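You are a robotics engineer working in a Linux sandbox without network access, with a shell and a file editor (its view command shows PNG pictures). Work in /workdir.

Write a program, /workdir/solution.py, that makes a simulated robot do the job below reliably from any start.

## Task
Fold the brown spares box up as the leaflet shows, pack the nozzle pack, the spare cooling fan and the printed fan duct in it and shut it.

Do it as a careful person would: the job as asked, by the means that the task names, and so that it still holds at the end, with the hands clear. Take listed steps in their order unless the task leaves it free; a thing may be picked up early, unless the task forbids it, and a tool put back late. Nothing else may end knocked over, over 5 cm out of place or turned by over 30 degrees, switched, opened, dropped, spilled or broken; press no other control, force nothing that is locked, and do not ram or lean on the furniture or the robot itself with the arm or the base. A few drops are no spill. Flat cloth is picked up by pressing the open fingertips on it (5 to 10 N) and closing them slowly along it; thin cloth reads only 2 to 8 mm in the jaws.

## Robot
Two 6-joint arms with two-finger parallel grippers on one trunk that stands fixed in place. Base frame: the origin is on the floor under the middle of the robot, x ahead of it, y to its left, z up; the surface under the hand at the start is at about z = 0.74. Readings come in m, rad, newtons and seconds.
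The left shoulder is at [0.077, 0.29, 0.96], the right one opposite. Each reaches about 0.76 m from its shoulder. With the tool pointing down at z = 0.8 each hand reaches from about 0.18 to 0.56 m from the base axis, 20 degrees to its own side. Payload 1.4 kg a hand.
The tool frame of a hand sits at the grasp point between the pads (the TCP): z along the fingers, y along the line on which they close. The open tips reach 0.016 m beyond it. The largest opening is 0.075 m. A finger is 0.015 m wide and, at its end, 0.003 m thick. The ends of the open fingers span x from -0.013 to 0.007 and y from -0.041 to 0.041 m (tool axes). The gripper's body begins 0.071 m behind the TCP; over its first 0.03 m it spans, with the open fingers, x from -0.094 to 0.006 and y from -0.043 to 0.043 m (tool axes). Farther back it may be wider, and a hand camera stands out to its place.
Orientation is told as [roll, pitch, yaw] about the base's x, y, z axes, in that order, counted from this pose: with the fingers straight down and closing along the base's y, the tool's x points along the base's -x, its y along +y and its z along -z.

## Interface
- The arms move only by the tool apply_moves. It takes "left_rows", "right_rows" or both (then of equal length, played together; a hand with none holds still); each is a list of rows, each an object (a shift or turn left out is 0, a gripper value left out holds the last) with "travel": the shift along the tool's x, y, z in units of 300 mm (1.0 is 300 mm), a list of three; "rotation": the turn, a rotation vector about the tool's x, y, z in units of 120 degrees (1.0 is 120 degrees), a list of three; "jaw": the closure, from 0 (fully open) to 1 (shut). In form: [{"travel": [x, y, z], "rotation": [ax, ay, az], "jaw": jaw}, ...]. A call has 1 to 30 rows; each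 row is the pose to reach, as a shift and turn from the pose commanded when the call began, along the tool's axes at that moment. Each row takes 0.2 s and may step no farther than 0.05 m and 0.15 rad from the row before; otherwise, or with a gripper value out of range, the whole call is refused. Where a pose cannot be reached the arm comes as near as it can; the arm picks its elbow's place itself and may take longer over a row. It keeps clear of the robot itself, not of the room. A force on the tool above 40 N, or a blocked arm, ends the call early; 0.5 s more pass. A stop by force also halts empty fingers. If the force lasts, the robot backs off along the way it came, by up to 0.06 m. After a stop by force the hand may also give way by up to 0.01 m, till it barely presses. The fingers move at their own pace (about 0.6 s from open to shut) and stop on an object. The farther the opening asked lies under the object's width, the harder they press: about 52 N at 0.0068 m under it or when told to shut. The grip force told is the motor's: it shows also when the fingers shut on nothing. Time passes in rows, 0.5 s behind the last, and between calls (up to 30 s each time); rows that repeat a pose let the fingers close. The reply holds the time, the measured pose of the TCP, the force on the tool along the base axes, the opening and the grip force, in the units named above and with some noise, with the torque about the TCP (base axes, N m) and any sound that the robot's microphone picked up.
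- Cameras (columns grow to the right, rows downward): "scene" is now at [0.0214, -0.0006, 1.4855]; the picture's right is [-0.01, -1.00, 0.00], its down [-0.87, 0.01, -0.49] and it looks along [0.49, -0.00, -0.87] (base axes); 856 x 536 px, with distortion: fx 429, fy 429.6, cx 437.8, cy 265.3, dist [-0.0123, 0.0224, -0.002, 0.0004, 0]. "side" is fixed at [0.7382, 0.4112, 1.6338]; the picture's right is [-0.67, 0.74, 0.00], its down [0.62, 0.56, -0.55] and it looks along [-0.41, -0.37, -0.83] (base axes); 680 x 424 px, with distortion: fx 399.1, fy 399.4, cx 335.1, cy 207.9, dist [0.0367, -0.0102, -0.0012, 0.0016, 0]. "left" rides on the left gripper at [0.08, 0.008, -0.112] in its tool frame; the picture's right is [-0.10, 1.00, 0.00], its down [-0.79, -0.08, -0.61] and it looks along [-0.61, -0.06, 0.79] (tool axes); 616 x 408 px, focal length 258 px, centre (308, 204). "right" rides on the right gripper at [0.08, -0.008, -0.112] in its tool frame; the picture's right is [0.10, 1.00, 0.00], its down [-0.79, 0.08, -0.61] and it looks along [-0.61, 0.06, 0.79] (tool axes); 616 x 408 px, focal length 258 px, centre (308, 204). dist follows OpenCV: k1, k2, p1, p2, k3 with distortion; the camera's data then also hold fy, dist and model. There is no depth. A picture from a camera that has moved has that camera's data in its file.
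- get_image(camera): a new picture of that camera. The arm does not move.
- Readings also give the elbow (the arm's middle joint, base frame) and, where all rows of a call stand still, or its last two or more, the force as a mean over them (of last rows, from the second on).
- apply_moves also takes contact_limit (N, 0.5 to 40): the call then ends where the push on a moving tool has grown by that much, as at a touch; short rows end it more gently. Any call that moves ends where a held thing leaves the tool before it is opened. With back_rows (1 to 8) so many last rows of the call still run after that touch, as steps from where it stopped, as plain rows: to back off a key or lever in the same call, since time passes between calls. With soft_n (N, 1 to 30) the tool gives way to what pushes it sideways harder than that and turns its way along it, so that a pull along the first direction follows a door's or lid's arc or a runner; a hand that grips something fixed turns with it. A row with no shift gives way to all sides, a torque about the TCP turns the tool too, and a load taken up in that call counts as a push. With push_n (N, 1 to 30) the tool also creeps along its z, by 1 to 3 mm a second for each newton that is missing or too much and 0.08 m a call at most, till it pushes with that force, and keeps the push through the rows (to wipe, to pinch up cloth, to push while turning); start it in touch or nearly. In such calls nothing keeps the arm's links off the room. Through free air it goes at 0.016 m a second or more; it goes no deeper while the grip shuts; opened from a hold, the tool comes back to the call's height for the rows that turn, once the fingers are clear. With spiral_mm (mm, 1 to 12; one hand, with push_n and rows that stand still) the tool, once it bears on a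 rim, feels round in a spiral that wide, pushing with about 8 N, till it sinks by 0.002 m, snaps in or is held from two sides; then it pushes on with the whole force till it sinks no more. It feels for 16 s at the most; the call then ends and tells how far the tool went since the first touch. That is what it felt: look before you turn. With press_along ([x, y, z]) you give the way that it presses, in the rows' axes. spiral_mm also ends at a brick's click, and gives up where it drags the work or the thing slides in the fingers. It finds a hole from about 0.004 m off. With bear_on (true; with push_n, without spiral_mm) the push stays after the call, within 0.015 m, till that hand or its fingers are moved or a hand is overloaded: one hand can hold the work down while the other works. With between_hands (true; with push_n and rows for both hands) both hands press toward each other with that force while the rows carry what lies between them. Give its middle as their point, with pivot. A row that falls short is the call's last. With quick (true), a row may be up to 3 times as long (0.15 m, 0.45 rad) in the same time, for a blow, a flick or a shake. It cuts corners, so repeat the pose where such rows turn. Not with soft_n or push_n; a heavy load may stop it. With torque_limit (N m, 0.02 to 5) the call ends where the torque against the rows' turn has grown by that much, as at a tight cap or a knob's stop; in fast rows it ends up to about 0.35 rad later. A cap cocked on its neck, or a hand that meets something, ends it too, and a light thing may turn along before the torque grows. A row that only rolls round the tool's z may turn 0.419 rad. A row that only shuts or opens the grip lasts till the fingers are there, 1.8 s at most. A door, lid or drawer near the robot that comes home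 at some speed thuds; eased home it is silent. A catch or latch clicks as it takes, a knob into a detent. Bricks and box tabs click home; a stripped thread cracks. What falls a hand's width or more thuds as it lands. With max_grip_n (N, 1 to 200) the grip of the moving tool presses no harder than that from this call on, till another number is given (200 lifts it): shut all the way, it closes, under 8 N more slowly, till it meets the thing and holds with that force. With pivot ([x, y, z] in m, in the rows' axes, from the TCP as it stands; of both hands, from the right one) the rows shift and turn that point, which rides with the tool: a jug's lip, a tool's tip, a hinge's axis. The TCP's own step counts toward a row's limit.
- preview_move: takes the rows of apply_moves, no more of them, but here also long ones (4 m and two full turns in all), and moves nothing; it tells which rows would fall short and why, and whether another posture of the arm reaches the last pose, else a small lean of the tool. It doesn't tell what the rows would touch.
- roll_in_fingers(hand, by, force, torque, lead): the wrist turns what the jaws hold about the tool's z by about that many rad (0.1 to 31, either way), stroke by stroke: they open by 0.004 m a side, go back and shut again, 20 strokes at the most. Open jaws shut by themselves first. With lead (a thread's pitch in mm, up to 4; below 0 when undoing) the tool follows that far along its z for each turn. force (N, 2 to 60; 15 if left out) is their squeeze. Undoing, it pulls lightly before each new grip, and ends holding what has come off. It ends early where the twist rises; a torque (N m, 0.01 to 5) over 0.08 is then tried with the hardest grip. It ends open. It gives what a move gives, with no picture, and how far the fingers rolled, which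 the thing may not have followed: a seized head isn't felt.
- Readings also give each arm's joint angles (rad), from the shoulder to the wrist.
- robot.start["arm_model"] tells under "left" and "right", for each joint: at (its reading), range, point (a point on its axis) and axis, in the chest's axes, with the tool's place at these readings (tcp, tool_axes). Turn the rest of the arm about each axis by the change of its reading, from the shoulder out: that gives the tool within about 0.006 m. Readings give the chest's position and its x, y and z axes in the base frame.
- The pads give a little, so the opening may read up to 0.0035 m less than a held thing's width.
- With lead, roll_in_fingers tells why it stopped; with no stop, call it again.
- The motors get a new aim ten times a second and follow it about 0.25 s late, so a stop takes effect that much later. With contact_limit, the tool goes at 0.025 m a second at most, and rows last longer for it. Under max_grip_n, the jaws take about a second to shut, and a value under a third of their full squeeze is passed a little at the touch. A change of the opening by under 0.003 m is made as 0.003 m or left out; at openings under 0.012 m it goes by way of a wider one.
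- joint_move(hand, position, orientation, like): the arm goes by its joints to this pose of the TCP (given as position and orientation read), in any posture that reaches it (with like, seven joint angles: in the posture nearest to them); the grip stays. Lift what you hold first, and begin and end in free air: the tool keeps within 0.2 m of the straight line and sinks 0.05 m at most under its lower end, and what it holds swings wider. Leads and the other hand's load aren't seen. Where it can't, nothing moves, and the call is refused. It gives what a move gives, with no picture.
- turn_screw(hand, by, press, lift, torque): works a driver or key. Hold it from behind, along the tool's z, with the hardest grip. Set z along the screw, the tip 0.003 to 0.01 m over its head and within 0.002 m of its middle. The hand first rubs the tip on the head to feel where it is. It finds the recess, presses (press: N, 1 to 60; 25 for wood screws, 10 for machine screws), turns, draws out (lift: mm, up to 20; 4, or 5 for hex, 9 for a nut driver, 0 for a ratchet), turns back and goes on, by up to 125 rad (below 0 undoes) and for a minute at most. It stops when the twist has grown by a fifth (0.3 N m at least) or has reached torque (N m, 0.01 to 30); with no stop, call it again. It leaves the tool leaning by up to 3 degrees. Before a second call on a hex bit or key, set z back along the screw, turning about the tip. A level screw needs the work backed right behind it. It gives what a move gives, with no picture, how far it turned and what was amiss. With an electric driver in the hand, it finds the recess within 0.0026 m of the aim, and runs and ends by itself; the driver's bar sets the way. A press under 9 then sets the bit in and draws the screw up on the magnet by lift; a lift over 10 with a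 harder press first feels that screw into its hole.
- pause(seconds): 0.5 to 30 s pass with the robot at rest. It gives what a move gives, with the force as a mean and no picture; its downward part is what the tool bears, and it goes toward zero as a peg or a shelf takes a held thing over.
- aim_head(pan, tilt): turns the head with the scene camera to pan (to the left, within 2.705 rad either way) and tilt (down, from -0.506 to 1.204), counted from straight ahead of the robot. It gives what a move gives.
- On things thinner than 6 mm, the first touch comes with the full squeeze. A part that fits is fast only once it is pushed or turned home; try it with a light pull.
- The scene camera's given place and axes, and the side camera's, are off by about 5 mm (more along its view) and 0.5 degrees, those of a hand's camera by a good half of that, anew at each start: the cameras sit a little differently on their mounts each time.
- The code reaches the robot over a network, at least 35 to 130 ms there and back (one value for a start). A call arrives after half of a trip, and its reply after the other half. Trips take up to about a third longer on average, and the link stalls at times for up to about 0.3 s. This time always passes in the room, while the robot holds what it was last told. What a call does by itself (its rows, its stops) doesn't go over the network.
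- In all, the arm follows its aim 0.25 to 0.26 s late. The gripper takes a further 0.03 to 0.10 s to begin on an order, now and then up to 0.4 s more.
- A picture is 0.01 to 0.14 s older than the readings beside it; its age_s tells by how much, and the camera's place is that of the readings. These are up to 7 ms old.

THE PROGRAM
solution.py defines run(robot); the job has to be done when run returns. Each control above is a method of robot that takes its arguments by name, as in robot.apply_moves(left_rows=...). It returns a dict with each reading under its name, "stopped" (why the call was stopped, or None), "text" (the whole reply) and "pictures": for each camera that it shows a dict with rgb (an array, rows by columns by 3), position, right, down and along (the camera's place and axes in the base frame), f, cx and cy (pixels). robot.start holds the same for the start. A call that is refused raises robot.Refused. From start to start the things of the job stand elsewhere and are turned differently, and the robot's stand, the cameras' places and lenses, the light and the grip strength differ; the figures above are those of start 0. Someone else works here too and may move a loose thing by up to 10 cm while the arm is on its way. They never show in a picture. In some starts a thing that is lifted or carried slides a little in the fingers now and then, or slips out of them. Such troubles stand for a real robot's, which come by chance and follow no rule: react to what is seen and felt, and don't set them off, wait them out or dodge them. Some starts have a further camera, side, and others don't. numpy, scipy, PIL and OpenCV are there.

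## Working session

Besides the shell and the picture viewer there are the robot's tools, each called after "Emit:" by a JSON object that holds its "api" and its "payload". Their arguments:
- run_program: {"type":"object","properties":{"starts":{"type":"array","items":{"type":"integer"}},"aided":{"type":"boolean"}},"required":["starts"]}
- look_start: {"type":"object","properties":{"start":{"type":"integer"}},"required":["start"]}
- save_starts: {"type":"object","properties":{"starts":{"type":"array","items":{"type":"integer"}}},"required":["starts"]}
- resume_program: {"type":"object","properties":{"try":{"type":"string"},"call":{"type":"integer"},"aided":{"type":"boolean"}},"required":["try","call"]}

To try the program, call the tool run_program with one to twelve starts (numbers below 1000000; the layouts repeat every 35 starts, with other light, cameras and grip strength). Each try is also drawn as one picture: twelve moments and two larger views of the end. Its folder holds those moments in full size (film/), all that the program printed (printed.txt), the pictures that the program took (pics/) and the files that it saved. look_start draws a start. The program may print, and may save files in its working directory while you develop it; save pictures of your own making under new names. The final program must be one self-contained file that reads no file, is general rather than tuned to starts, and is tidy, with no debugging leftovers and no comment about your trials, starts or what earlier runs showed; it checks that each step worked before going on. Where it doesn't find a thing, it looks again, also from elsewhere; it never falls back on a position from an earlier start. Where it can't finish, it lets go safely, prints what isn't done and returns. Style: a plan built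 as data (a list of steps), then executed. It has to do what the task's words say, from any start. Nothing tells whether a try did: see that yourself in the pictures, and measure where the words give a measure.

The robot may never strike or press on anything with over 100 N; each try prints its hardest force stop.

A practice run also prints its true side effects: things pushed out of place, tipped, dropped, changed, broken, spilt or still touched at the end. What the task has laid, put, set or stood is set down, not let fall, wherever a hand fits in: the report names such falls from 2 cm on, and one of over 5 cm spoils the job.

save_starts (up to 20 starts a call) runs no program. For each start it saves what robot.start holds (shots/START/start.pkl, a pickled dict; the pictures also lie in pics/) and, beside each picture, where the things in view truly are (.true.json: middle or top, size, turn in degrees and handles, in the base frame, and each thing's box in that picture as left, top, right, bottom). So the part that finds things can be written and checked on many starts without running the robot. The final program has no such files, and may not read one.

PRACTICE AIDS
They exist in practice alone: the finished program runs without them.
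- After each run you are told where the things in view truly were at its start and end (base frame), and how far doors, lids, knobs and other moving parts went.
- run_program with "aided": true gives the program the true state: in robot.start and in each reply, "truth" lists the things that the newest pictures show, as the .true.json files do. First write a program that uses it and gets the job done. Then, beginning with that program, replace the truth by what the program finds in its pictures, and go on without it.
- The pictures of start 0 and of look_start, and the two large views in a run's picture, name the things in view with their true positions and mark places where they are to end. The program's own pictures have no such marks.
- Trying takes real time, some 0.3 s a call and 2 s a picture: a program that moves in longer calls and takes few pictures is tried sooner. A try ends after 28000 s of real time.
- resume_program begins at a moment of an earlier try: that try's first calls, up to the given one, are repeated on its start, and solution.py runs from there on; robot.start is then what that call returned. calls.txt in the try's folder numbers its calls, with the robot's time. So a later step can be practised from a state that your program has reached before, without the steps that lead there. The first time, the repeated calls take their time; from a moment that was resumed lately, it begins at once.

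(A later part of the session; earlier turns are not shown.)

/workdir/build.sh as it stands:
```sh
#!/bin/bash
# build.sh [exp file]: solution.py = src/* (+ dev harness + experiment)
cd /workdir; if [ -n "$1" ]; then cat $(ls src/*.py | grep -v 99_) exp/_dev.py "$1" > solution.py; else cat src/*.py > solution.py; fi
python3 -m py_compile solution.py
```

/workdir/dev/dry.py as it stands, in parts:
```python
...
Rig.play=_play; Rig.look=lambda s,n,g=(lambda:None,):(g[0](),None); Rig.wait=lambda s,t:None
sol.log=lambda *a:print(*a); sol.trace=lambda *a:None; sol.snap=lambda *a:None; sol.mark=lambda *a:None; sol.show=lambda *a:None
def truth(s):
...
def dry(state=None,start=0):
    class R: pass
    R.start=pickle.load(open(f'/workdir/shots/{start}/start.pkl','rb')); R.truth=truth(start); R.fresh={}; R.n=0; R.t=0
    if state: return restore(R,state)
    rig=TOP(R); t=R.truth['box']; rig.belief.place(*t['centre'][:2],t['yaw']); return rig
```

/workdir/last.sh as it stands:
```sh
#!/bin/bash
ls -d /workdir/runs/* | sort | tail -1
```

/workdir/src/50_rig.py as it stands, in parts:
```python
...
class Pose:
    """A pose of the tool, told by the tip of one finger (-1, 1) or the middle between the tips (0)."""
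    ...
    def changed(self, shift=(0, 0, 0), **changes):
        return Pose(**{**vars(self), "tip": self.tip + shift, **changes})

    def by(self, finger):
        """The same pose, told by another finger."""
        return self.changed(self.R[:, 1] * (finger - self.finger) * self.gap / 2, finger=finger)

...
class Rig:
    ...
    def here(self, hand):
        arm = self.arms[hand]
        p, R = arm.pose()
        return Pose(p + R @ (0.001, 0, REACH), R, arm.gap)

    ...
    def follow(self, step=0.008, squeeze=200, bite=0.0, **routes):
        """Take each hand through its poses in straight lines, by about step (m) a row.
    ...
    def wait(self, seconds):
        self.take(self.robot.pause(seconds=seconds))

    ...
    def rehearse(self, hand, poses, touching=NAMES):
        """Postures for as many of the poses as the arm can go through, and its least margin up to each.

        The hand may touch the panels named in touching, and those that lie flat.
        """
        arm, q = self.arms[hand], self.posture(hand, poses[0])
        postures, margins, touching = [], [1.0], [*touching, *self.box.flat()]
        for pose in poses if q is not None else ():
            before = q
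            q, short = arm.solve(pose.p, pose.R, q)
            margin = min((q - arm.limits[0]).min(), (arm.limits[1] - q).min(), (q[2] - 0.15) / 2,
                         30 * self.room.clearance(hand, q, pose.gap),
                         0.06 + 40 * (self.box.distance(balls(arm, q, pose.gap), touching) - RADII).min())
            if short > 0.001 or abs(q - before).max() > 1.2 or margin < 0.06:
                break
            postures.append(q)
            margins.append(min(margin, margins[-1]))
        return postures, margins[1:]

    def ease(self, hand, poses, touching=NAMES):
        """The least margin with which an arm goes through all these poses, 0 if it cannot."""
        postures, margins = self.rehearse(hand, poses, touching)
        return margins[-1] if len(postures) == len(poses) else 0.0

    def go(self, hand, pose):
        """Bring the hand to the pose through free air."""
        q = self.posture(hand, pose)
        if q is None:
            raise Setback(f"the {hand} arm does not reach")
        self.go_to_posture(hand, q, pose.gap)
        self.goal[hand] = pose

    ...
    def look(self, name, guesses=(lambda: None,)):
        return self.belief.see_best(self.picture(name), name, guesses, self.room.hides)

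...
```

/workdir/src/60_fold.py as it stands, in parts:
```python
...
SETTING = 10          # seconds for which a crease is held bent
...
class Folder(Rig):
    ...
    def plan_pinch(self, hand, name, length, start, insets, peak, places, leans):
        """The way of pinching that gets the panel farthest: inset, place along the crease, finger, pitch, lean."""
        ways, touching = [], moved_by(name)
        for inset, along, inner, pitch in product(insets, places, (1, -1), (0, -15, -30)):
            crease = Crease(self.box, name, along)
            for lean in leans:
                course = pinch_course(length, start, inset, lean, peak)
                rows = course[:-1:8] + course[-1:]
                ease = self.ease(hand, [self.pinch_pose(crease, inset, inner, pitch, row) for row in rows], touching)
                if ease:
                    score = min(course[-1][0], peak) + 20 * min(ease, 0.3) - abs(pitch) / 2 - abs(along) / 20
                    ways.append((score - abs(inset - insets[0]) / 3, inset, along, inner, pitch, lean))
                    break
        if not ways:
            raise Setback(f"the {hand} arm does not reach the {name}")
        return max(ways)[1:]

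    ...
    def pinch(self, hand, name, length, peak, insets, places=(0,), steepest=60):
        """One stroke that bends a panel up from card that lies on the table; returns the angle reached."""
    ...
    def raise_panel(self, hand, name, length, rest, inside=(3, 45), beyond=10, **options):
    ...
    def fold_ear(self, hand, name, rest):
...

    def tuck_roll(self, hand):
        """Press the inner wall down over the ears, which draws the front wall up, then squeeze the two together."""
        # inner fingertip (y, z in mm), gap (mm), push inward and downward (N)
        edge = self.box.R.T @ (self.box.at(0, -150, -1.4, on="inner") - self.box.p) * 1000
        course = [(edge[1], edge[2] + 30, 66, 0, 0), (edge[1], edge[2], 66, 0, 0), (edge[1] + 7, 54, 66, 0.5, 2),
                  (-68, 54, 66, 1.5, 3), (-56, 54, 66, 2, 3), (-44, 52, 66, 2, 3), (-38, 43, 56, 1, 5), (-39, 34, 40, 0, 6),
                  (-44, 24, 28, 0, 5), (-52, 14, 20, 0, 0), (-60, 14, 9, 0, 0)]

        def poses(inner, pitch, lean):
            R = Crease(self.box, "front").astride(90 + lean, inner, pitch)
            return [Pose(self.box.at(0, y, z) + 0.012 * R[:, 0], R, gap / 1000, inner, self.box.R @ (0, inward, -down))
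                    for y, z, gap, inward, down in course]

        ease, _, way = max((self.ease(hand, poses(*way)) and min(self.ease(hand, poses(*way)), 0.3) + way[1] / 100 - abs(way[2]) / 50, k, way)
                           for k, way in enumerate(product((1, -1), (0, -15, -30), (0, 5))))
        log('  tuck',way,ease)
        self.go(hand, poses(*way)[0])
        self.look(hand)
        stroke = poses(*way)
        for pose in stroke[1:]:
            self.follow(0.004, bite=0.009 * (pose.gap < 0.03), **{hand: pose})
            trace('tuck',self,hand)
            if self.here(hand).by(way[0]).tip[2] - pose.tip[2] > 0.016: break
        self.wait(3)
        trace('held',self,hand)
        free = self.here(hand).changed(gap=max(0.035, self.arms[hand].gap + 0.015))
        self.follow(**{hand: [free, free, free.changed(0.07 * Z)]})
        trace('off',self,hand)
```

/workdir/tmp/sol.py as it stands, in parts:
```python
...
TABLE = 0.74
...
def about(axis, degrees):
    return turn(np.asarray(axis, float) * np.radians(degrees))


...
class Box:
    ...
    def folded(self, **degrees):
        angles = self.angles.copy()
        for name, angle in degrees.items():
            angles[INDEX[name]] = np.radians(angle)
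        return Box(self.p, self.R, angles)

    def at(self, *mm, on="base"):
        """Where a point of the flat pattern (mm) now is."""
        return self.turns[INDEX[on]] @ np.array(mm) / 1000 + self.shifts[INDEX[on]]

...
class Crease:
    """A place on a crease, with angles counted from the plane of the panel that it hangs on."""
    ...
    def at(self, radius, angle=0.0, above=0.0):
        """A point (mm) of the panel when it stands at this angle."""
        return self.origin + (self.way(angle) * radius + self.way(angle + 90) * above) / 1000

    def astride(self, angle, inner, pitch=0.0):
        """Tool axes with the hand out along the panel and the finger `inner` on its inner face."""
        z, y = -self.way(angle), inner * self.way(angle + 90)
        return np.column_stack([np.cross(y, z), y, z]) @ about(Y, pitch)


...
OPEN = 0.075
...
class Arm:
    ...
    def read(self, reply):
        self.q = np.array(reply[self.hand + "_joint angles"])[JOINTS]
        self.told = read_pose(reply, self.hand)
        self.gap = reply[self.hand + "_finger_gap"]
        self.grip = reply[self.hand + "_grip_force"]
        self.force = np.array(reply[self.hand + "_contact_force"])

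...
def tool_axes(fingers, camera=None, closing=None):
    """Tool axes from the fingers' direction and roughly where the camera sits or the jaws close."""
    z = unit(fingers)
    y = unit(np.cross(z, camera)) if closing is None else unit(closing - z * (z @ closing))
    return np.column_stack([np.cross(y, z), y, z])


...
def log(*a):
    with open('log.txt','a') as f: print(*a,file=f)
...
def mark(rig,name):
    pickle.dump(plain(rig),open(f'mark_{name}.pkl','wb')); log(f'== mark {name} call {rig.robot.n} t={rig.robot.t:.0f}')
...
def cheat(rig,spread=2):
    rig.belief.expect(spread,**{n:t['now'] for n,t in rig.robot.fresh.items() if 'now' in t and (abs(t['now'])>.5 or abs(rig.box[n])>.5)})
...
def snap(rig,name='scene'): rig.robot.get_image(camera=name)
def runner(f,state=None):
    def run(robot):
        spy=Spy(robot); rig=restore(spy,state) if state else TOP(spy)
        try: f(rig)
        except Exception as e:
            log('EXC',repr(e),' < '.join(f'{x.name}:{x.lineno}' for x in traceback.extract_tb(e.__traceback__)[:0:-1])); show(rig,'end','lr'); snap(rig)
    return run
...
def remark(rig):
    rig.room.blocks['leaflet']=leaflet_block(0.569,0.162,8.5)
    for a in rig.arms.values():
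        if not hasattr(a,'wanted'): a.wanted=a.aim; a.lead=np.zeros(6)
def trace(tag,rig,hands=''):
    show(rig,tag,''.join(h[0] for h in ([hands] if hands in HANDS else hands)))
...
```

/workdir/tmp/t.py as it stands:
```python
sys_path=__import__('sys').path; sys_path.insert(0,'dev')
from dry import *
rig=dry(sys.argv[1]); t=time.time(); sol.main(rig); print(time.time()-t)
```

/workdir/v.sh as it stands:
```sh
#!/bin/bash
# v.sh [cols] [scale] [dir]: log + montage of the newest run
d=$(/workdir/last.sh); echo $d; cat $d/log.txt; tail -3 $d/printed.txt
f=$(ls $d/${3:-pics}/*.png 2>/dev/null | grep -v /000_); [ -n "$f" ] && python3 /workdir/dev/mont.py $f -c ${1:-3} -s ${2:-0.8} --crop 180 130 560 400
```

```bash
cd /workdir && python3 - <<'E'
s=open('src/60_fold.py').read()
a=s.index('    def tuck_roll')
s=s[:a]+'''    def tuck_roll(self, hand):
        """Push the inner wall so that it draws the front wall up, press it down over the ears and squeeze it home."""
        wall, top, inner = (self.box[name] for name in ("front", "top", "inner"))
        # front wall, top, inner wall (degrees), fingertip from the top crease, slack of the outer finger (mm), push (N)
        course = [(wall, top, inner, 24, 40, 0, 0), (wall + 2, top + 8, inner, 24, 36, 1, 2.5)]
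        course += [(w, top + 10, inner, 24, 25, 1.5, 3) for w in np.linspace(wall + 8, 93, 5)]
        course += [(92, 95, inner, 26, 12, 2, 6), (91, 97, 22, 28, 8, 1, 10), (90, 95, 45, 32, 3, 0, 8),
                   (90, 92, 68, 36, 0, 0, 3), (90, 90, 80, 38, 0, 0, 2), (90, 90, 90, 38, -1, 0, 2)]

        def poses(finger, pitch):
            R, out = Crease(self.box, "front").astride(90, finger, pitch), []
            for w, t, i, reach, slack, inward, down in course:
                box = self.box.folded(front=w, top=t, inner=i)
                tip = box.at(0, -118 - reach, -1.4, on="inner") - 0.003 * box.R[:, 1] * (w + t + i < 180)
                gap = (tip - box.at(0, -118, -1.4, on="front")) @ box.R[:, 1] + slack / 1000
                out.append(Pose(tip + 0.012 * R[:, 0], R, min(gap, OPEN), finger, box.R @ (0, inward, -down)))
            return [out[0].changed(0.045 * Z)] + out

        way = max(product((1, -1), (0, -15, -30)), key=lambda w: min(self.ease(hand, poses(*w)), 0.3) + w[1] / 200)
        log('  tuck',way,self.ease(hand, poses(*way)))
        self.go(hand, poses(*way)[0])
        self.look(hand)
        stroke = poses(*way)
        for pose in stroke[1:]:
            self.follow(0.004, bite=0.009 * (pose.gap < 0.025), **{hand: pose})
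            trace('tuck',self,hand)
            if self.here(hand).by(way[0]).tip[2] - pose.tip[2] > 0.016: break
        self.wait(3)
        trace('held',self,hand)
        free = self.here(hand).changed(gap=max(0.035, self.arms[hand].gap + 0.015))
        self.follow(**{hand: [free, free, free.changed(0.07 * Z)]})
        trace('off',self,hand)
'''
open('src/60_fold.py','w').write(s)
s=open('src/50_rig.py').read()
s=s.replace("0.06 + 40 * (self.box","0.06 + 20 * (self.box")
open('src/50_rig.py','w').write(s)
E
cat > exp/e5.py <<'E'
def main(rig):
    remark(rig)
    rig.room.blocks['board']=(np.array([.424,-.196,TABLE+.012]),about(Z,21),np.array([.145,.06,.018]))
    rig.fold_ear('left','fearL',88); rig.fold_ear('left','fearR',46); mark(rig,'half')
    rig.raise_panel('left','top',53.5,76,(4,36),12,places=range(-20,21,5)); mark(rig,'top')
    for n in ('fearR','bearR','bearL'): rig.fold_ear('left',n,88)
    mark(rig,'ears')
    rig.raise_panel('left','front',50.3,52,(5,26),5,places=(-20,-25,-15,-30),steepest=50); mark(rig,'front')
    cheat(rig); rig.tuck_roll('left'); cheat(rig); rig.look('left'); snap(rig); mark(rig,'tuck')
run=runner(main,'028:R')
E
./build.sh exp/e5.py; python3 tmp/t.py 028:R
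```

```text
  bend fearL -117,-106,0,1 [  0. 148.]
  bend fearR 117,-106,180,1 [-0. 79.]
  pinch top start 0 inset 4 -15 1 0 45 [50. 44. 55.]
  pinch top start 22 inset 14 -15 1 0 60 [94. 59. 50.]
  pinch top start 49 inset 28 -5 1 0 60 [141.  30.  19.]
  bend fearR 117,-106,180,1 [ 46. 148.]
  bend bearR 117,106,180,-1 [  0. 148.]
  bend bearL -117,106,0,-1 [ -0. 148.]
  pinch front start 0 inset 5 -15 1 0 45 [50. 43. 53.]
  pinch front start 26 inset 18 -15 1 0 50 [96. 50. 46.]
  tuck (1, 0) 0.4953595052072899
8.913701057434082
```

```bash
cd /workdir && sed -i 's|score = min(course\[-1\]\[0\], peak) + 20 \* min(ease, 0.3) - abs(pitch) / 2 - abs(along) / 20|score = min(course[-1][0], peak) + 40 * min(ease, 0.3) - abs(pitch) / 5 - abs(along) / 20|' src/60_fold.py && ./build.sh exp/e5.py
```

```text
(no output)
```

Emit:
{"api": "resume_program", "payload": {"try": "028_start0", "call": 75, "aided": true}}

```text
start 0: the program ran to its end; ended at 652 s after 134 calls; force stops 0; side effects: none; picture: runs/038_start0/film.png
truly, at the start (base frame, m): brown spares box middle [0.389, 0.134, 0.741], turned -5.0 degrees; nozzle pack middle [0.34, -0.228, 0.758], turned 111.0 degrees; brown spares box inside top [0.389, 0.136, 0.743], turned -5.0 degrees; spare cooling fan middle [0.499, -0.167, 0.759], turned 111.0 degrees; printed fan duct middle [0.42, -0.198, 0.759], turned 111.0 degrees; spares order board middle [0.424, -0.196, 0.744], turned 111.0 degrees; brown spares box left side middle [0.278, 0.144, 0.741], turned to -0.0 degrees (shut 90.0, open 0.0); brown spares box left front ear middle [0.27, 0.049, 0.741], turned to -0.0 degrees (shut 90.0, open 0.0); brown spares box left back ear middle [0.286, 0.237, 0.741], turned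 to 0.0 degrees (shut 90.0, open 0.0); brown spares box front wall middle [0.381, 0.041, 0.741], turned to -0.0 degrees (shut 90.0, open 0.0); brown spares box back wall middle [0.397, 0.228, 0.741], turned to -0.0 degrees (shut 90.0, open 0.0); brown spares box inner wall middle [0.376, -0.014, 0.741], turned to 0.0 degrees (shut 90.0, open 0.0); brown spares box wall top middle [0.379, 0.013, 0.741], turned to -0.0 degrees (shut 90.0, open 0.0); brown spares box left lid wing middle [0.305, 0.327, 0.741], turned to 0.0 degrees (shut 90.0, open 0.0); brown spares box right side middle [0.5, 0.125, 0.741], turned to -0.0 degrees (shut 90.0, open 0.0); brown spares box lid middle [0.404, 0.316, 0.741], turned to -0.0 degrees (shut 90.0, open 0.0)
truly, at the end (base frame, m): brown spares box middle [0.383, 0.131, 0.742], turned -12.0 degrees; nozzle pack middle [0.34, -0.228, 0.758], turned 111.0 degrees; brown spares box inside top [0.384, 0.133, 0.743], turned -12.0 degrees; spare cooling fan middle [0.499, -0.167, 0.759], turned 111.0 degrees; printed fan duct middle [0.42, -0.198, 0.759], turned 111.0 degrees; brown spares box inner wall middle [0.367, 0.053, 0.807], turned to 66.4 degrees (shut 90.0, open 0.0); brown spares box wall top middle [0.363, 0.038, 0.787], turned to 8.2 degrees (shut 90.0, open 0.0); brown spares box front wall middle [0.366, 0.051, 0.763], turned to 59.3 degrees (shut 90.0, open 0.0); brown spares box left front ear middle [0.303, 0.079, 0.775], turned to 86.7 degrees (shut 90.0, open 0.0); brown spares box right front ear middle [0.435, 0.05, 0.775], turned to 86.1 degrees (shut 90.0, open 0.0); brown spares box left side middle [0.29, 0.151, 0.765], turned to 68.8 degrees (shut 90.0, open 0.0); brown spares box right side middle [0.476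, 0.111, 0.765], turned to 69.5 degrees (shut 90.0, open 0.0); brown spares box left back ear middle [0.33, 0.212, 0.774], turned to 85.4 degrees (shut 90.0, open 0.0); brown spares box right back ear middle [0.465, 0.182, 0.774], turned to 86.9 degrees (shut 90.0, open 0.0); brown spares box back wall middle [0.403, 0.223, 0.742], turned to 0.0 degrees (shut 90.0, open 0.0); brown spares box lid middle [0.422, 0.309, 0.742], turned to -0.0 degrees (shut 90.0, open 0.0)
truly, parts that move: brown spares box left side turns from 90 (shut) to 0 (open) degrees: -0 at the start, -0 to 88.5 on the way, 68.8 at the end; brown spares box left front ear turns from 90 (shut) to 0 (open) degrees: -0 at the start, -0 to 145.6 on the way, 86.7 at the end; brown spares box left back ear turns from 90 (shut) to 0 (open) degrees: 0 at the start, 0 to 146 on the way, 85.4 at the end; brown spares box front wall turns from 90 (shut) to 0 (open) degrees: -0 at the start, -0.1 to 102.1 on the way, 59.3 at the end; brown spares box back wall turns from 90 (shut) to 0 (open) degrees: -0 at the start, -0.9 to 0.2 on the way, 0 at the end; brown spares box inner wall turns from 90 (shut) to 0 (open) degrees: 0 at the start, 0 to 137.7 on the way, 66.4 at the end; brown spares box wall top turns from 90 (shut) to 0 (open) degrees: -0 at the start, -0 to 21.3 on the way, 8.2 at the end; brown spares box left lid wing turns from 90 (shut) to 0 (open) degrees: 0 at the start, 0 to 0 on the way, 0 at the end
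```

```bash
cd /workdir && ./v.sh 3 .8 | grep -v -E '^ *[0-9]+ (grip|back|bite) ' | cut -c1-170
```

```text
/workdir/runs/038_start0
  bend fearL -117,-106,0,1 [  0. 148.]
    look 77 left 112/141 0.7,2.6,-0.3 
 80 bent l:-70,-95,29 e -0,0,-2 dR 1,-0,-1 F -4,4,5 g2/52 | box -2,2,1 y1 t0 fearL=29 sideL=88
 81 bent l:-55,-78,30 e 0,-0,-2 dR 0,-0,-1 F -1,0,4 g2/52 | box -3,3,1 y2 t0 fearL=67
 82 bent l:-56,-54,29 e -1,1,-2 dR 0,-0,-0 F 0,-1,8 g2/52 | box -3,3,1 y2 t0 fearL=106
 83 bent l:-70,-37,28 e -1,-0,-3 dR 0,-0,-0 F 1,-2,7 g2/52 | box -3,3,1 y2 t0 fearL=146
 86 off l:-55,-67,66 e -1,0,-1 dR 0,0,-0 F 4,-2,-2 g24/0 | box -3,3,1 y2 t0 sideL=84
    look 87 left 219/275 1.8,0.1,0.8 fearL=81/86
  bend fearR 117,-106,180,1 [12. 79.]
    look 89 left 233/295 -0.2,0.1,1.2 fearL=82/86
 92 bent l:66,-106,27 e -1,1,-4 dR 0,0,0 F -3,2,3 g2/53 | box 3,7,1 y-5 t0 fearR=22 sideR=87
 93 bent l:52,-95,27 e -0,1,-5 dR 0,0,0 F 5,-1,8 g2/52 | box 3,7,1 y-5 t0 fearR=45
 94 bent l:47,-84,27 e 1,2,-5 dR -0,0,1 F 3,-1,7 g2/52 | box 3,7,1 y-5 t0 fearR=60
 95 bent l:43,-75,28 e 1,-0,-5 dR -0,-0,0 F 2,-1,7 g2/52 | box 3,7,1 y-5 t0 fearR=75
 98 off l:56,-98,67 e 1,-0,0 dR 0,0,0 F -1,1,-1 g24/0 | box 3,7,1 y-5 t0 sideR=86
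    look 99 left 154/214 4.5,0.0,-1.4 
== mark half call 99 t=292
  pinch top start 0 inset 4 -10 1 0 45 [50. 44. 55.]
    look 101 left 100/129 0.5,-0.5,-0.1 
    >> 104 stopped in row 10 (left hand): the held thing left the tool; the commanded pose is now the measured one
105 off l:-11,-109,70 e -1,5,-10 dR 3,-0,-0 F -6,4,1 g75/0 | box 0,1,1 y-1 t0 inner=7 top=6
    look 106 left 96/109 0.7,-0.1,0.9 top=11/6 inner=0/7
  pinch top start 11 inset 10 0 1 -15 60 [79. 59. 55.]
    look 109 left 112/134 -1.8,-0.6,-0.0 top=11/6 inner=0/7
112 bent l:-6,-116,5 e -6,-8,4 dR -0,0,-1 F 2,-3,22 g48/0 | box -1,2,1 y-0 t0 inner=60 top=21
114 off l:-0,-109,71 e -0,-1,1 dR -1,0,-0 F -3,1,-0 g61/0 | box -1,2,1 y-0 t0 inner=33 top=7
    look 115 left 112/166 1.1,-1.3,1.1 top=37/7 inner=0/33
  pinch top start 37 inset 20 -5 1 0 40 [141.  40.  13.]
    look 117 left 138/195 -0.2,-0.6,0.8 top=37/7 inner=0/33
120 bent l:-10,-103,5 e -5,-5,3 dR -0,1,-0 F 2,-4,23 g13/10 | box -1,0,1 y-0 t0 inner=136 top=15 fearR=77
122 off l:-6,-101,71 e -1,-3,1 dR -1,0,-0 F 1,-1,-0 g40/0 | box -1,0,1 y-0 t0 inner=80 top=5 fearR=44 sideR=84
    look 123 left 129/201 -1.0,8.9,-0.9 top=90/5 inner=0/80
== mark top call 123 t=366
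  bend fearR 117,-106,180,1 [ 42. 148.]
    look 125 left 149/258 -0.7,-0.1,0.7 top=90/5 inner=0/80
128 bent l:43,-84,29 e -3,1,-3 dR 0,1,0 F -7,4,8 g2/52 | box 3,7,1 y0 t0 fearR=65
129 bent l:38,-57,29 e -3,4,-3 dR 0,1,1 F -0,1,9 g2/52 | box 4,7,1 y-1 t1 fearR=94
130 bent l:48,-31,30 e -2,8,-2 dR 1,1,1 F 2,0,11 g2/52 | box 4,8,2 y-1 t1 fearR=123
131 bent l:61,-16,29 e -2,10,-3 dR 1,1,1 F -3,2,9 g2/52 | box 5,8,3 y-2 t2 fearR=146 front=2
134 off l:43,-68,67 e -0,-0,-0 dR 0,0,0 F -7,2,-1 g24/0 | box 8,6,1 y-3 t0 
    look 135 left 174/245 -1.0,3.3,-0.6 fearR=92/86 top=89/5 inner=0/80
  bend bearR 117,106,180,-1 [  0. 148.]
    look 137 left 184/230 -5.3,-5.9,0.8 fearR=91/86
140 bent l:64,105,30 e 0,-0,-2 dR 0,0,-1 F 2,0,7 g2/53 | box 2,4,1 y0 t0 bearR=30 sideR=88
141 bent l:44,83,30 e -0,2,-2 dR 0,-0,-0 F -6,1,9 g2/52 | box 2,4,-0 y0 t0 bearR=69
142 bent l:43,52,31 e -1,1,-2 dR 0,0,-0 F -5,1,9 g2/53 | box 2,4,-0 y0 t0 bearR=108
143 bent l:62,28,30 e -1,1,-1 dR -0,0,-0 F -0,3,12 g2/51 | box 2,4,1 y0 t0 bearR=147 sideR=90
146 off l:43,66,67 e 0,-1,-0 dR -0,0,-0 F 0,0,-2 g24/0 | box 2,3,1 y1 t0 sideR=86
    look 147 left 173/228 3.9,0.7,0.3 fearR=91/86
  bend bearL -117,106,0,-1 [ -0. 148.]
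    look 150 left 152/189 -1.6,1.7,0.8 
153 bent l:-70,96,30 e -1,1,-1 dR 0,0,0 F 2,2,6 g2/52 | box -2,-2,-0 y-2 t0 bearL=28 sideL=88
154 bent l:-56,79,30 e -1,2,-1 dR 0,0,0 F -2,1,7 g2/52 | box -2,-2,-0 y-2 t0 bearL=68
155 bent l:-56,57,30 e -1,2,-1 dR 0,0,1 F 1,-0,12 g2/52 | box -2,-2,-0 y-2 t0 bearL=106
156 bent l:-68,39,31 e 1,2,-0 dR 0,-0,-0 F 1,1,10 g2/53 | box -2,-2,-0 y-2 t0 bearL=146
159 off l:-54,68,67 e 1,1,0 dR 0,-0,0 F 0,1,-1 g24/0 | box -2,-3,1 y-2 t0 sideL=84
    look 160 left 317/449 -0.2,-0.3,-0.8 fearR=91/86 inner=0/80
== mark ears call 160 t=478
  pinch front start 0 inset 5 -25 1 0 45 [50. 43. 53.]
    look 162 left 201/368 -1.8,0.3,1.0 fearR=91/86 top=89/5 inner=0/80
165 bent l:-27,-73,7 e -2,-9,5 dR -2,1,-0 F -1,-4,20 g53/10 | box 1,0,-0 y-1 t0 front=46 inner=92 top=15
167 off l:-25,-67,87 e -0,-3,-0 dR -1,0,-0 F -1,-0,-1 g63/0 | box 1,0,1 y-1 t0 inner=82 top=9 front=22
    look 168 left 190/285 3.5,5.4,-2.6 fearR=91/85 top=89/9 inner=0/82
  pinch front start 23 inset 17 -15 1 0 50 [89. 50. 49.]
    look 170 left 188/356 -0.1,-0.8,0.3 fearR=91/85 top=89/9 inner=0/82
173 bent l:-18,-66,6 e -3,-13,5 dR -2,0,-1 F -0,-5,20 g47/10 | box 7,5,-0 y-1 t0 front=75 fearR=88
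175 off l:-15,-57,88 e -0,-5,-0 dR -1,1,-0 F -0,-0,-1 g60/0 | box 7,6,1 y-1 t0 front=42
    look 176 left 137/303 -0.2,-1.7,0.1 fearL=82/87 fearR=91/86 top=89/9 inner=0/82
  pinch front start 40 inset 24 -15 1 0 50 [96. 33. 44.]
    look 178 left 208/354 -2.2,-3.3,0.9 fearL=82/87 fearR=91/86 top=89/9 inner=0/82
181 bent l:-18,-51,4 e -3,-6,2 dR 1,-0,-0 F -0,-2,23 g39/2 | box 5,2,-0 y-1 t0 front=95 top=12 inner=71 fearL=122 fearR=124 sideL=78 sideR=78
183 off l:-14,-46,87 e 1,-1,0 dR -1,0,0 F 4,-1,-0 g66/0 | box 5,2,1 y-1 t0 top=9 front=55 fearL=87 fearR=86 sideL=76
    look 184 left 190/340 -0.3,-2.1,0.8 sideL=83/76 sideR=85/77 fearL=82/87 fearR=91/86 front=44/55 top=89/9 inner=0/71
  pinch front start 44 inset 26 -15 1 0 50 [96. 30. 44.]
    look 186 left 161/277 0.1,-0.2,0.7 sideL=83/76 sideR=85/77 fearL=82/87 fearR=91/86 front=44/55 top=89/9 inner=0/71
189 bent l:-18,-48,4 e -3,-5,2 dR 1,0,-0 F -2,-3,24 g41/13 | box 1,-3,-0 y0 t0 front=96 top=11 fearL=120 fearR=123
191 off l:-16,-44,87 e -1,-1,-0 dR -1,1,0 F 1,-1,-2 g68/0 | box 1,-3,1 y0 t0 inner=67 top=9 front=56 fearL=87 fearR=86 sideL=73 sideR=74
    look 192 left 194/370 -0.4,-0.9,0.4 sideL=83/73 sideR=85/74 fearL=82/87 fearR=91/86 front=42/56 top=89/9 inner=0/67
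  pinch front start 42 inset 26 -15 1 0 50 [94. 30. 45.]
    look 194 left 153/289 -0.5,-3.8,1.1 sideL=83/73 sideR=85/74 fearL=82/87 fearR=91/86 front=42/56 top=89/9 inner=0/67
197 bent l:-17,-48,5 e -2,-4,3 dR 1,0,-0 F -1,-2,24 g41/6 | box 0,-3,-0 y0 t0 front=98 top=12 inner=69 fearL=130 fearR=135 sideR=76
199 off l:-16,-46,86 e -1,-3,-1 dR -1,0,0 F 1,1,-1 g68/0 | box 0,-3,1 y0 t0 inner=66 top=9 front=58 fearL=87 fearR=86 sideL=70 sideR=70
    look 200 left 170/358 -0.7,2.6,-0.4 sideL=83/70 sideR=85/70 fearL=82/87 fearR=91/86 front=44/58 top=89/9 inner=0/66
  pinch front start 44 inset 26 -15 1 0 50 [96. 30. 44.]
    look 202 left 143/276 -0.4,-3.6,0.8 sideL=83/70 sideR=85/70 fearL=82/87 fearR=91/86 front=44/58 top=89/9 inner=0/66
205 bent l:-18,-48,6 e -3,-5,4 dR 1,0,-0 F -1,-2,24 g39/8 | box 0,-4,-0 y0 t0 front=101 top=11 inner=64 fearL=138 sideL=72 fearR=144 sideR=74
207 off l:-15,-43,88 e 0,0,-0 dR -1,0,0 F 3,-1,-3 g68/0 | box 0,-4,1 y0 t0 inner=66 top=8 front=59 fearL=87 fearR=86 sideL=69 sideR=70
    look 208 left 167/354 -1.2,2.8,-0.7 sideL=83/69 sideR=85/70 fearL=82/87 fearR=91/86 front=45/59 top=89/8 inner=0/66
EXC Setback('the front does not stay up') raise_panel:1114 < main:1323
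208 end l:-16,-40,87 e -0,0,-1 dR -1,0,0 F 3,-1,-3 g68/0 | r:51,-614,238 e 3,1,-2 dR 0,-0,1 F 0,0,-1 g75/0 | box -1,-1,1 y0 t0 
```

```bash
cd /workdir
python3 - <<'E'
s=open('src/60_fold.py').read()
a=s.index('    def tuck_roll')
s=s[:a]+'''    def squeeze_roll(self, hand, draw):
        """Draw the front wall up by its inner wall, press that down over the ears and squeeze the two together."""
        wall, top, inner = (self.box[name] for name in ("front", "top", "inner"))
        # front wall, top, inner wall (degrees), fingertip from the inner crease, slack of the outer finger (mm), push (N)
        course = [(wall, top, inner, 14, 40, 0, 0), (wall + 2, top, inner + 6, 14, 36, 1.5, 2.5)]
        course += [(w, top, inner + 6, 14, 25, 2, 3) for w in np.linspace(wall + 8, 89, 4)]
        course += [(89, top, 118, 19, 12, 1, 4), (89, max(top, 10), 128, 25, 5, 0, 5)]
        if not draw:
            course = [(wall, top, inner, 22, 20, 0, 0), (max(wall, 85), top, inner + 8, 25, 8, 0, 3)]
        course += [(90, max(top, 30), min(128, 165 - top), 32, 0, 0, 3), (90, max(top, 56), 180 - max(top, 56), 38, -1, 0, 0)]

        def poses(finger, pitch):
            R, out = Crease(self.box, "front").astride(90, finger, pitch), []
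            for w, t, i, reach, slack, inward, down in course:
                box = self.box.folded(front=w, top=t, inner=i)
                tip = box.at(0, -124.7 - reach, -1.4, on="inner") - 0.003 * box.R[:, 1] * (w + t + i < 180)
                gap = (tip - box.at(0, -118, -1.4, on="front")) @ box.R[:, 1] + slack / 1000
                out.append(Pose(tip + 0.012 * R[:, 0], R, min(gap, OPEN), finger, box.R @ (0, inward, -down)))
            return [out[0].changed(0.045 * Z)] + out

        way = max(product((1, -1), (0, -15, -30)), key=lambda w: min(self.ease(hand, poses(*w)), 0.3) + w[1] / 200)
        log('  tuck',way,self.ease(hand, poses(*way)))
        self.go(hand, poses(*way)[0])
        self.look(hand)
        stroke = poses(*way)
        for pose in stroke[1:]:
            self.follow(0.004, bite=0.009 * (pose.gap < 0.02), **{hand: pose})
            trace('tuck',self,hand)
            if self.here(hand).by(way[0]).tip[2] - pose.tip[2] > 0.016: break
        self.wait(SETTING)
        trace('held',self,hand)
        free = self.here(hand).by(-way[0]).changed(gap=max(0.04, self.arms[hand].gap + 0.015))
        clear = free.changed(-0.012 * self.box.R[:, 1], gap=0.066)
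        self.follow(0.004, **{hand: [free, clear, clear.changed(0.07 * Z)]})
        trace('off',self,hand)

    def press_roll(self, hand):
        """Press the front wall's top flat, so that the inner wall sinks to the bottom."""
        wall, top = self.box["front"], self.box["top"]
        course = [(wall, top, 0, 0), (wall + 3, top + 3, 2, 7), (88, top + 5, 1.5, 8), (89, 56, 1, 22), (89, 75, 0, 28), (89, 92, 0, 30)]

        def poses(side, pitch):
            R = self.box.R @ about(Y, pitch) @ tool_axes(-Z, camera=side * Y)
            out = [Pose(self.box.folded(front=w, top=t).at(0, -124.7, -1.4, on="top") + 0.001 * Z, R, 0.0, 0, self.box.R @ (0, inward, -down))
                   for w, t, inward, down in course]
            return [out[0].changed(0.04 * Z)] + out

        way = max(product((1, -1), (0, -15, -30)), key=lambda w: min(self.ease(hand, poses(*w)), 0.3) + w[1] / 200)
        log('  press',way,self.ease(hand, poses(*way)))
        self.go(hand, poses(*way)[0].changed(gap=0.05))
        self.look(hand)
        stroke = poses(*way)
        for pose in stroke:
            self.follow(0.004, **{hand: pose})
            trace('press',self,hand)
        self.wait(SETTING)
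        trace('held',self,hand)
        self.follow(**{hand: [stroke[-1].changed(force=(0, 0, 0)), stroke[0]]})
        trace('off',self,hand)
'''
open('src/60_fold.py','w').write(s)
E
cat > exp/e5.py <<'E'
def main(rig):
    remark(rig); cheat(rig)
    rig.pinch('left','inner',46.8,140,[36,28],places=range(-20,21,5),steepest=30); cheat(rig)
    rig.pinch('left','inner',46.8,170,[53],places=range(-20,21,5),steepest=30); cheat(rig); mark(rig,'inner')
    rig.pinch('left','front',56,92,[12],places=(-20,-25,-15,-30),steepest=45); cheat(rig)
    rig.pinch('left','front',56,92,[16],places=(-20,-25,-15,-30),steepest=50); cheat(rig)
    if rig.box['front']<48: rig.pinch('left','front',56,88,[22],places=(-20,-25,-15,-30),steepest=50); cheat(rig)
    mark(rig,'front')
    rig.squeeze_roll('left',True); cheat(rig); rig.look('left'); snap(rig); mark(rig,'tuck')
    if rig.box['front']>66:
        rig.press_roll('left'); cheat(rig); rig.look('left'); mark(rig,'press')
        rig.squeeze_roll('left',False); cheat(rig); rig.look('left'); snap(rig); mark(rig,'home')
run=runner(main,'033:ears')
E
sed -i 's/^sol.log=/sol.cheat=lambda *a:None; sol.log=/' dev/dry.py
./build.sh exp/e5.py; cat > tmp/t1.py <<'E'
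import sys; sys.path.insert(0,'dev')
from dry import *
rig=dry('033:ears'); remark(rig); E=rig.belief.expect
E(1,top=1,inner=51)
rig.pinch('left','inner',46.8,140,[36,28],places=range(-20,21,5),steepest=30); E(1,inner=78)
rig.pinch('left','inner',46.8,170,[53],places=range(-20,21,5),steepest=30); E(1,inner=96)
rig.pinch('left','front',56,92,[12],places=(-20,-25,-15,-30),steepest=45); E(1,front=24)
rig.pinch('left','front',56,92,[16],places=(-20,-25,-15,-30),steepest=50); E(1,front=52)
rig.squeeze_roll('left',True); E(1,front=78,top=30)
rig.press_roll('left'); E(1,front=88,top=70)
rig.squeeze_roll('left',False)
E
python3 tmp/t1.py
```

```text
  pinch inner start 51 inset 36 -5 1 -15 30 [141.  30.  25.]
  pinch inner start 78 inset 53 -5 1 -15 30 [170.  30.  14.]
  pinch front start 0 inset 12 -20 1 0 45 [56. 45. 63.]
  pinch front start 24 inset 16 -15 1 0 50 [86. 48. 55.]
  tuck (1, 0) 0.511335641202602
  press (1, 0) 0.5758045268730143
  tuck (1, 0) 0.6432813173202426
```

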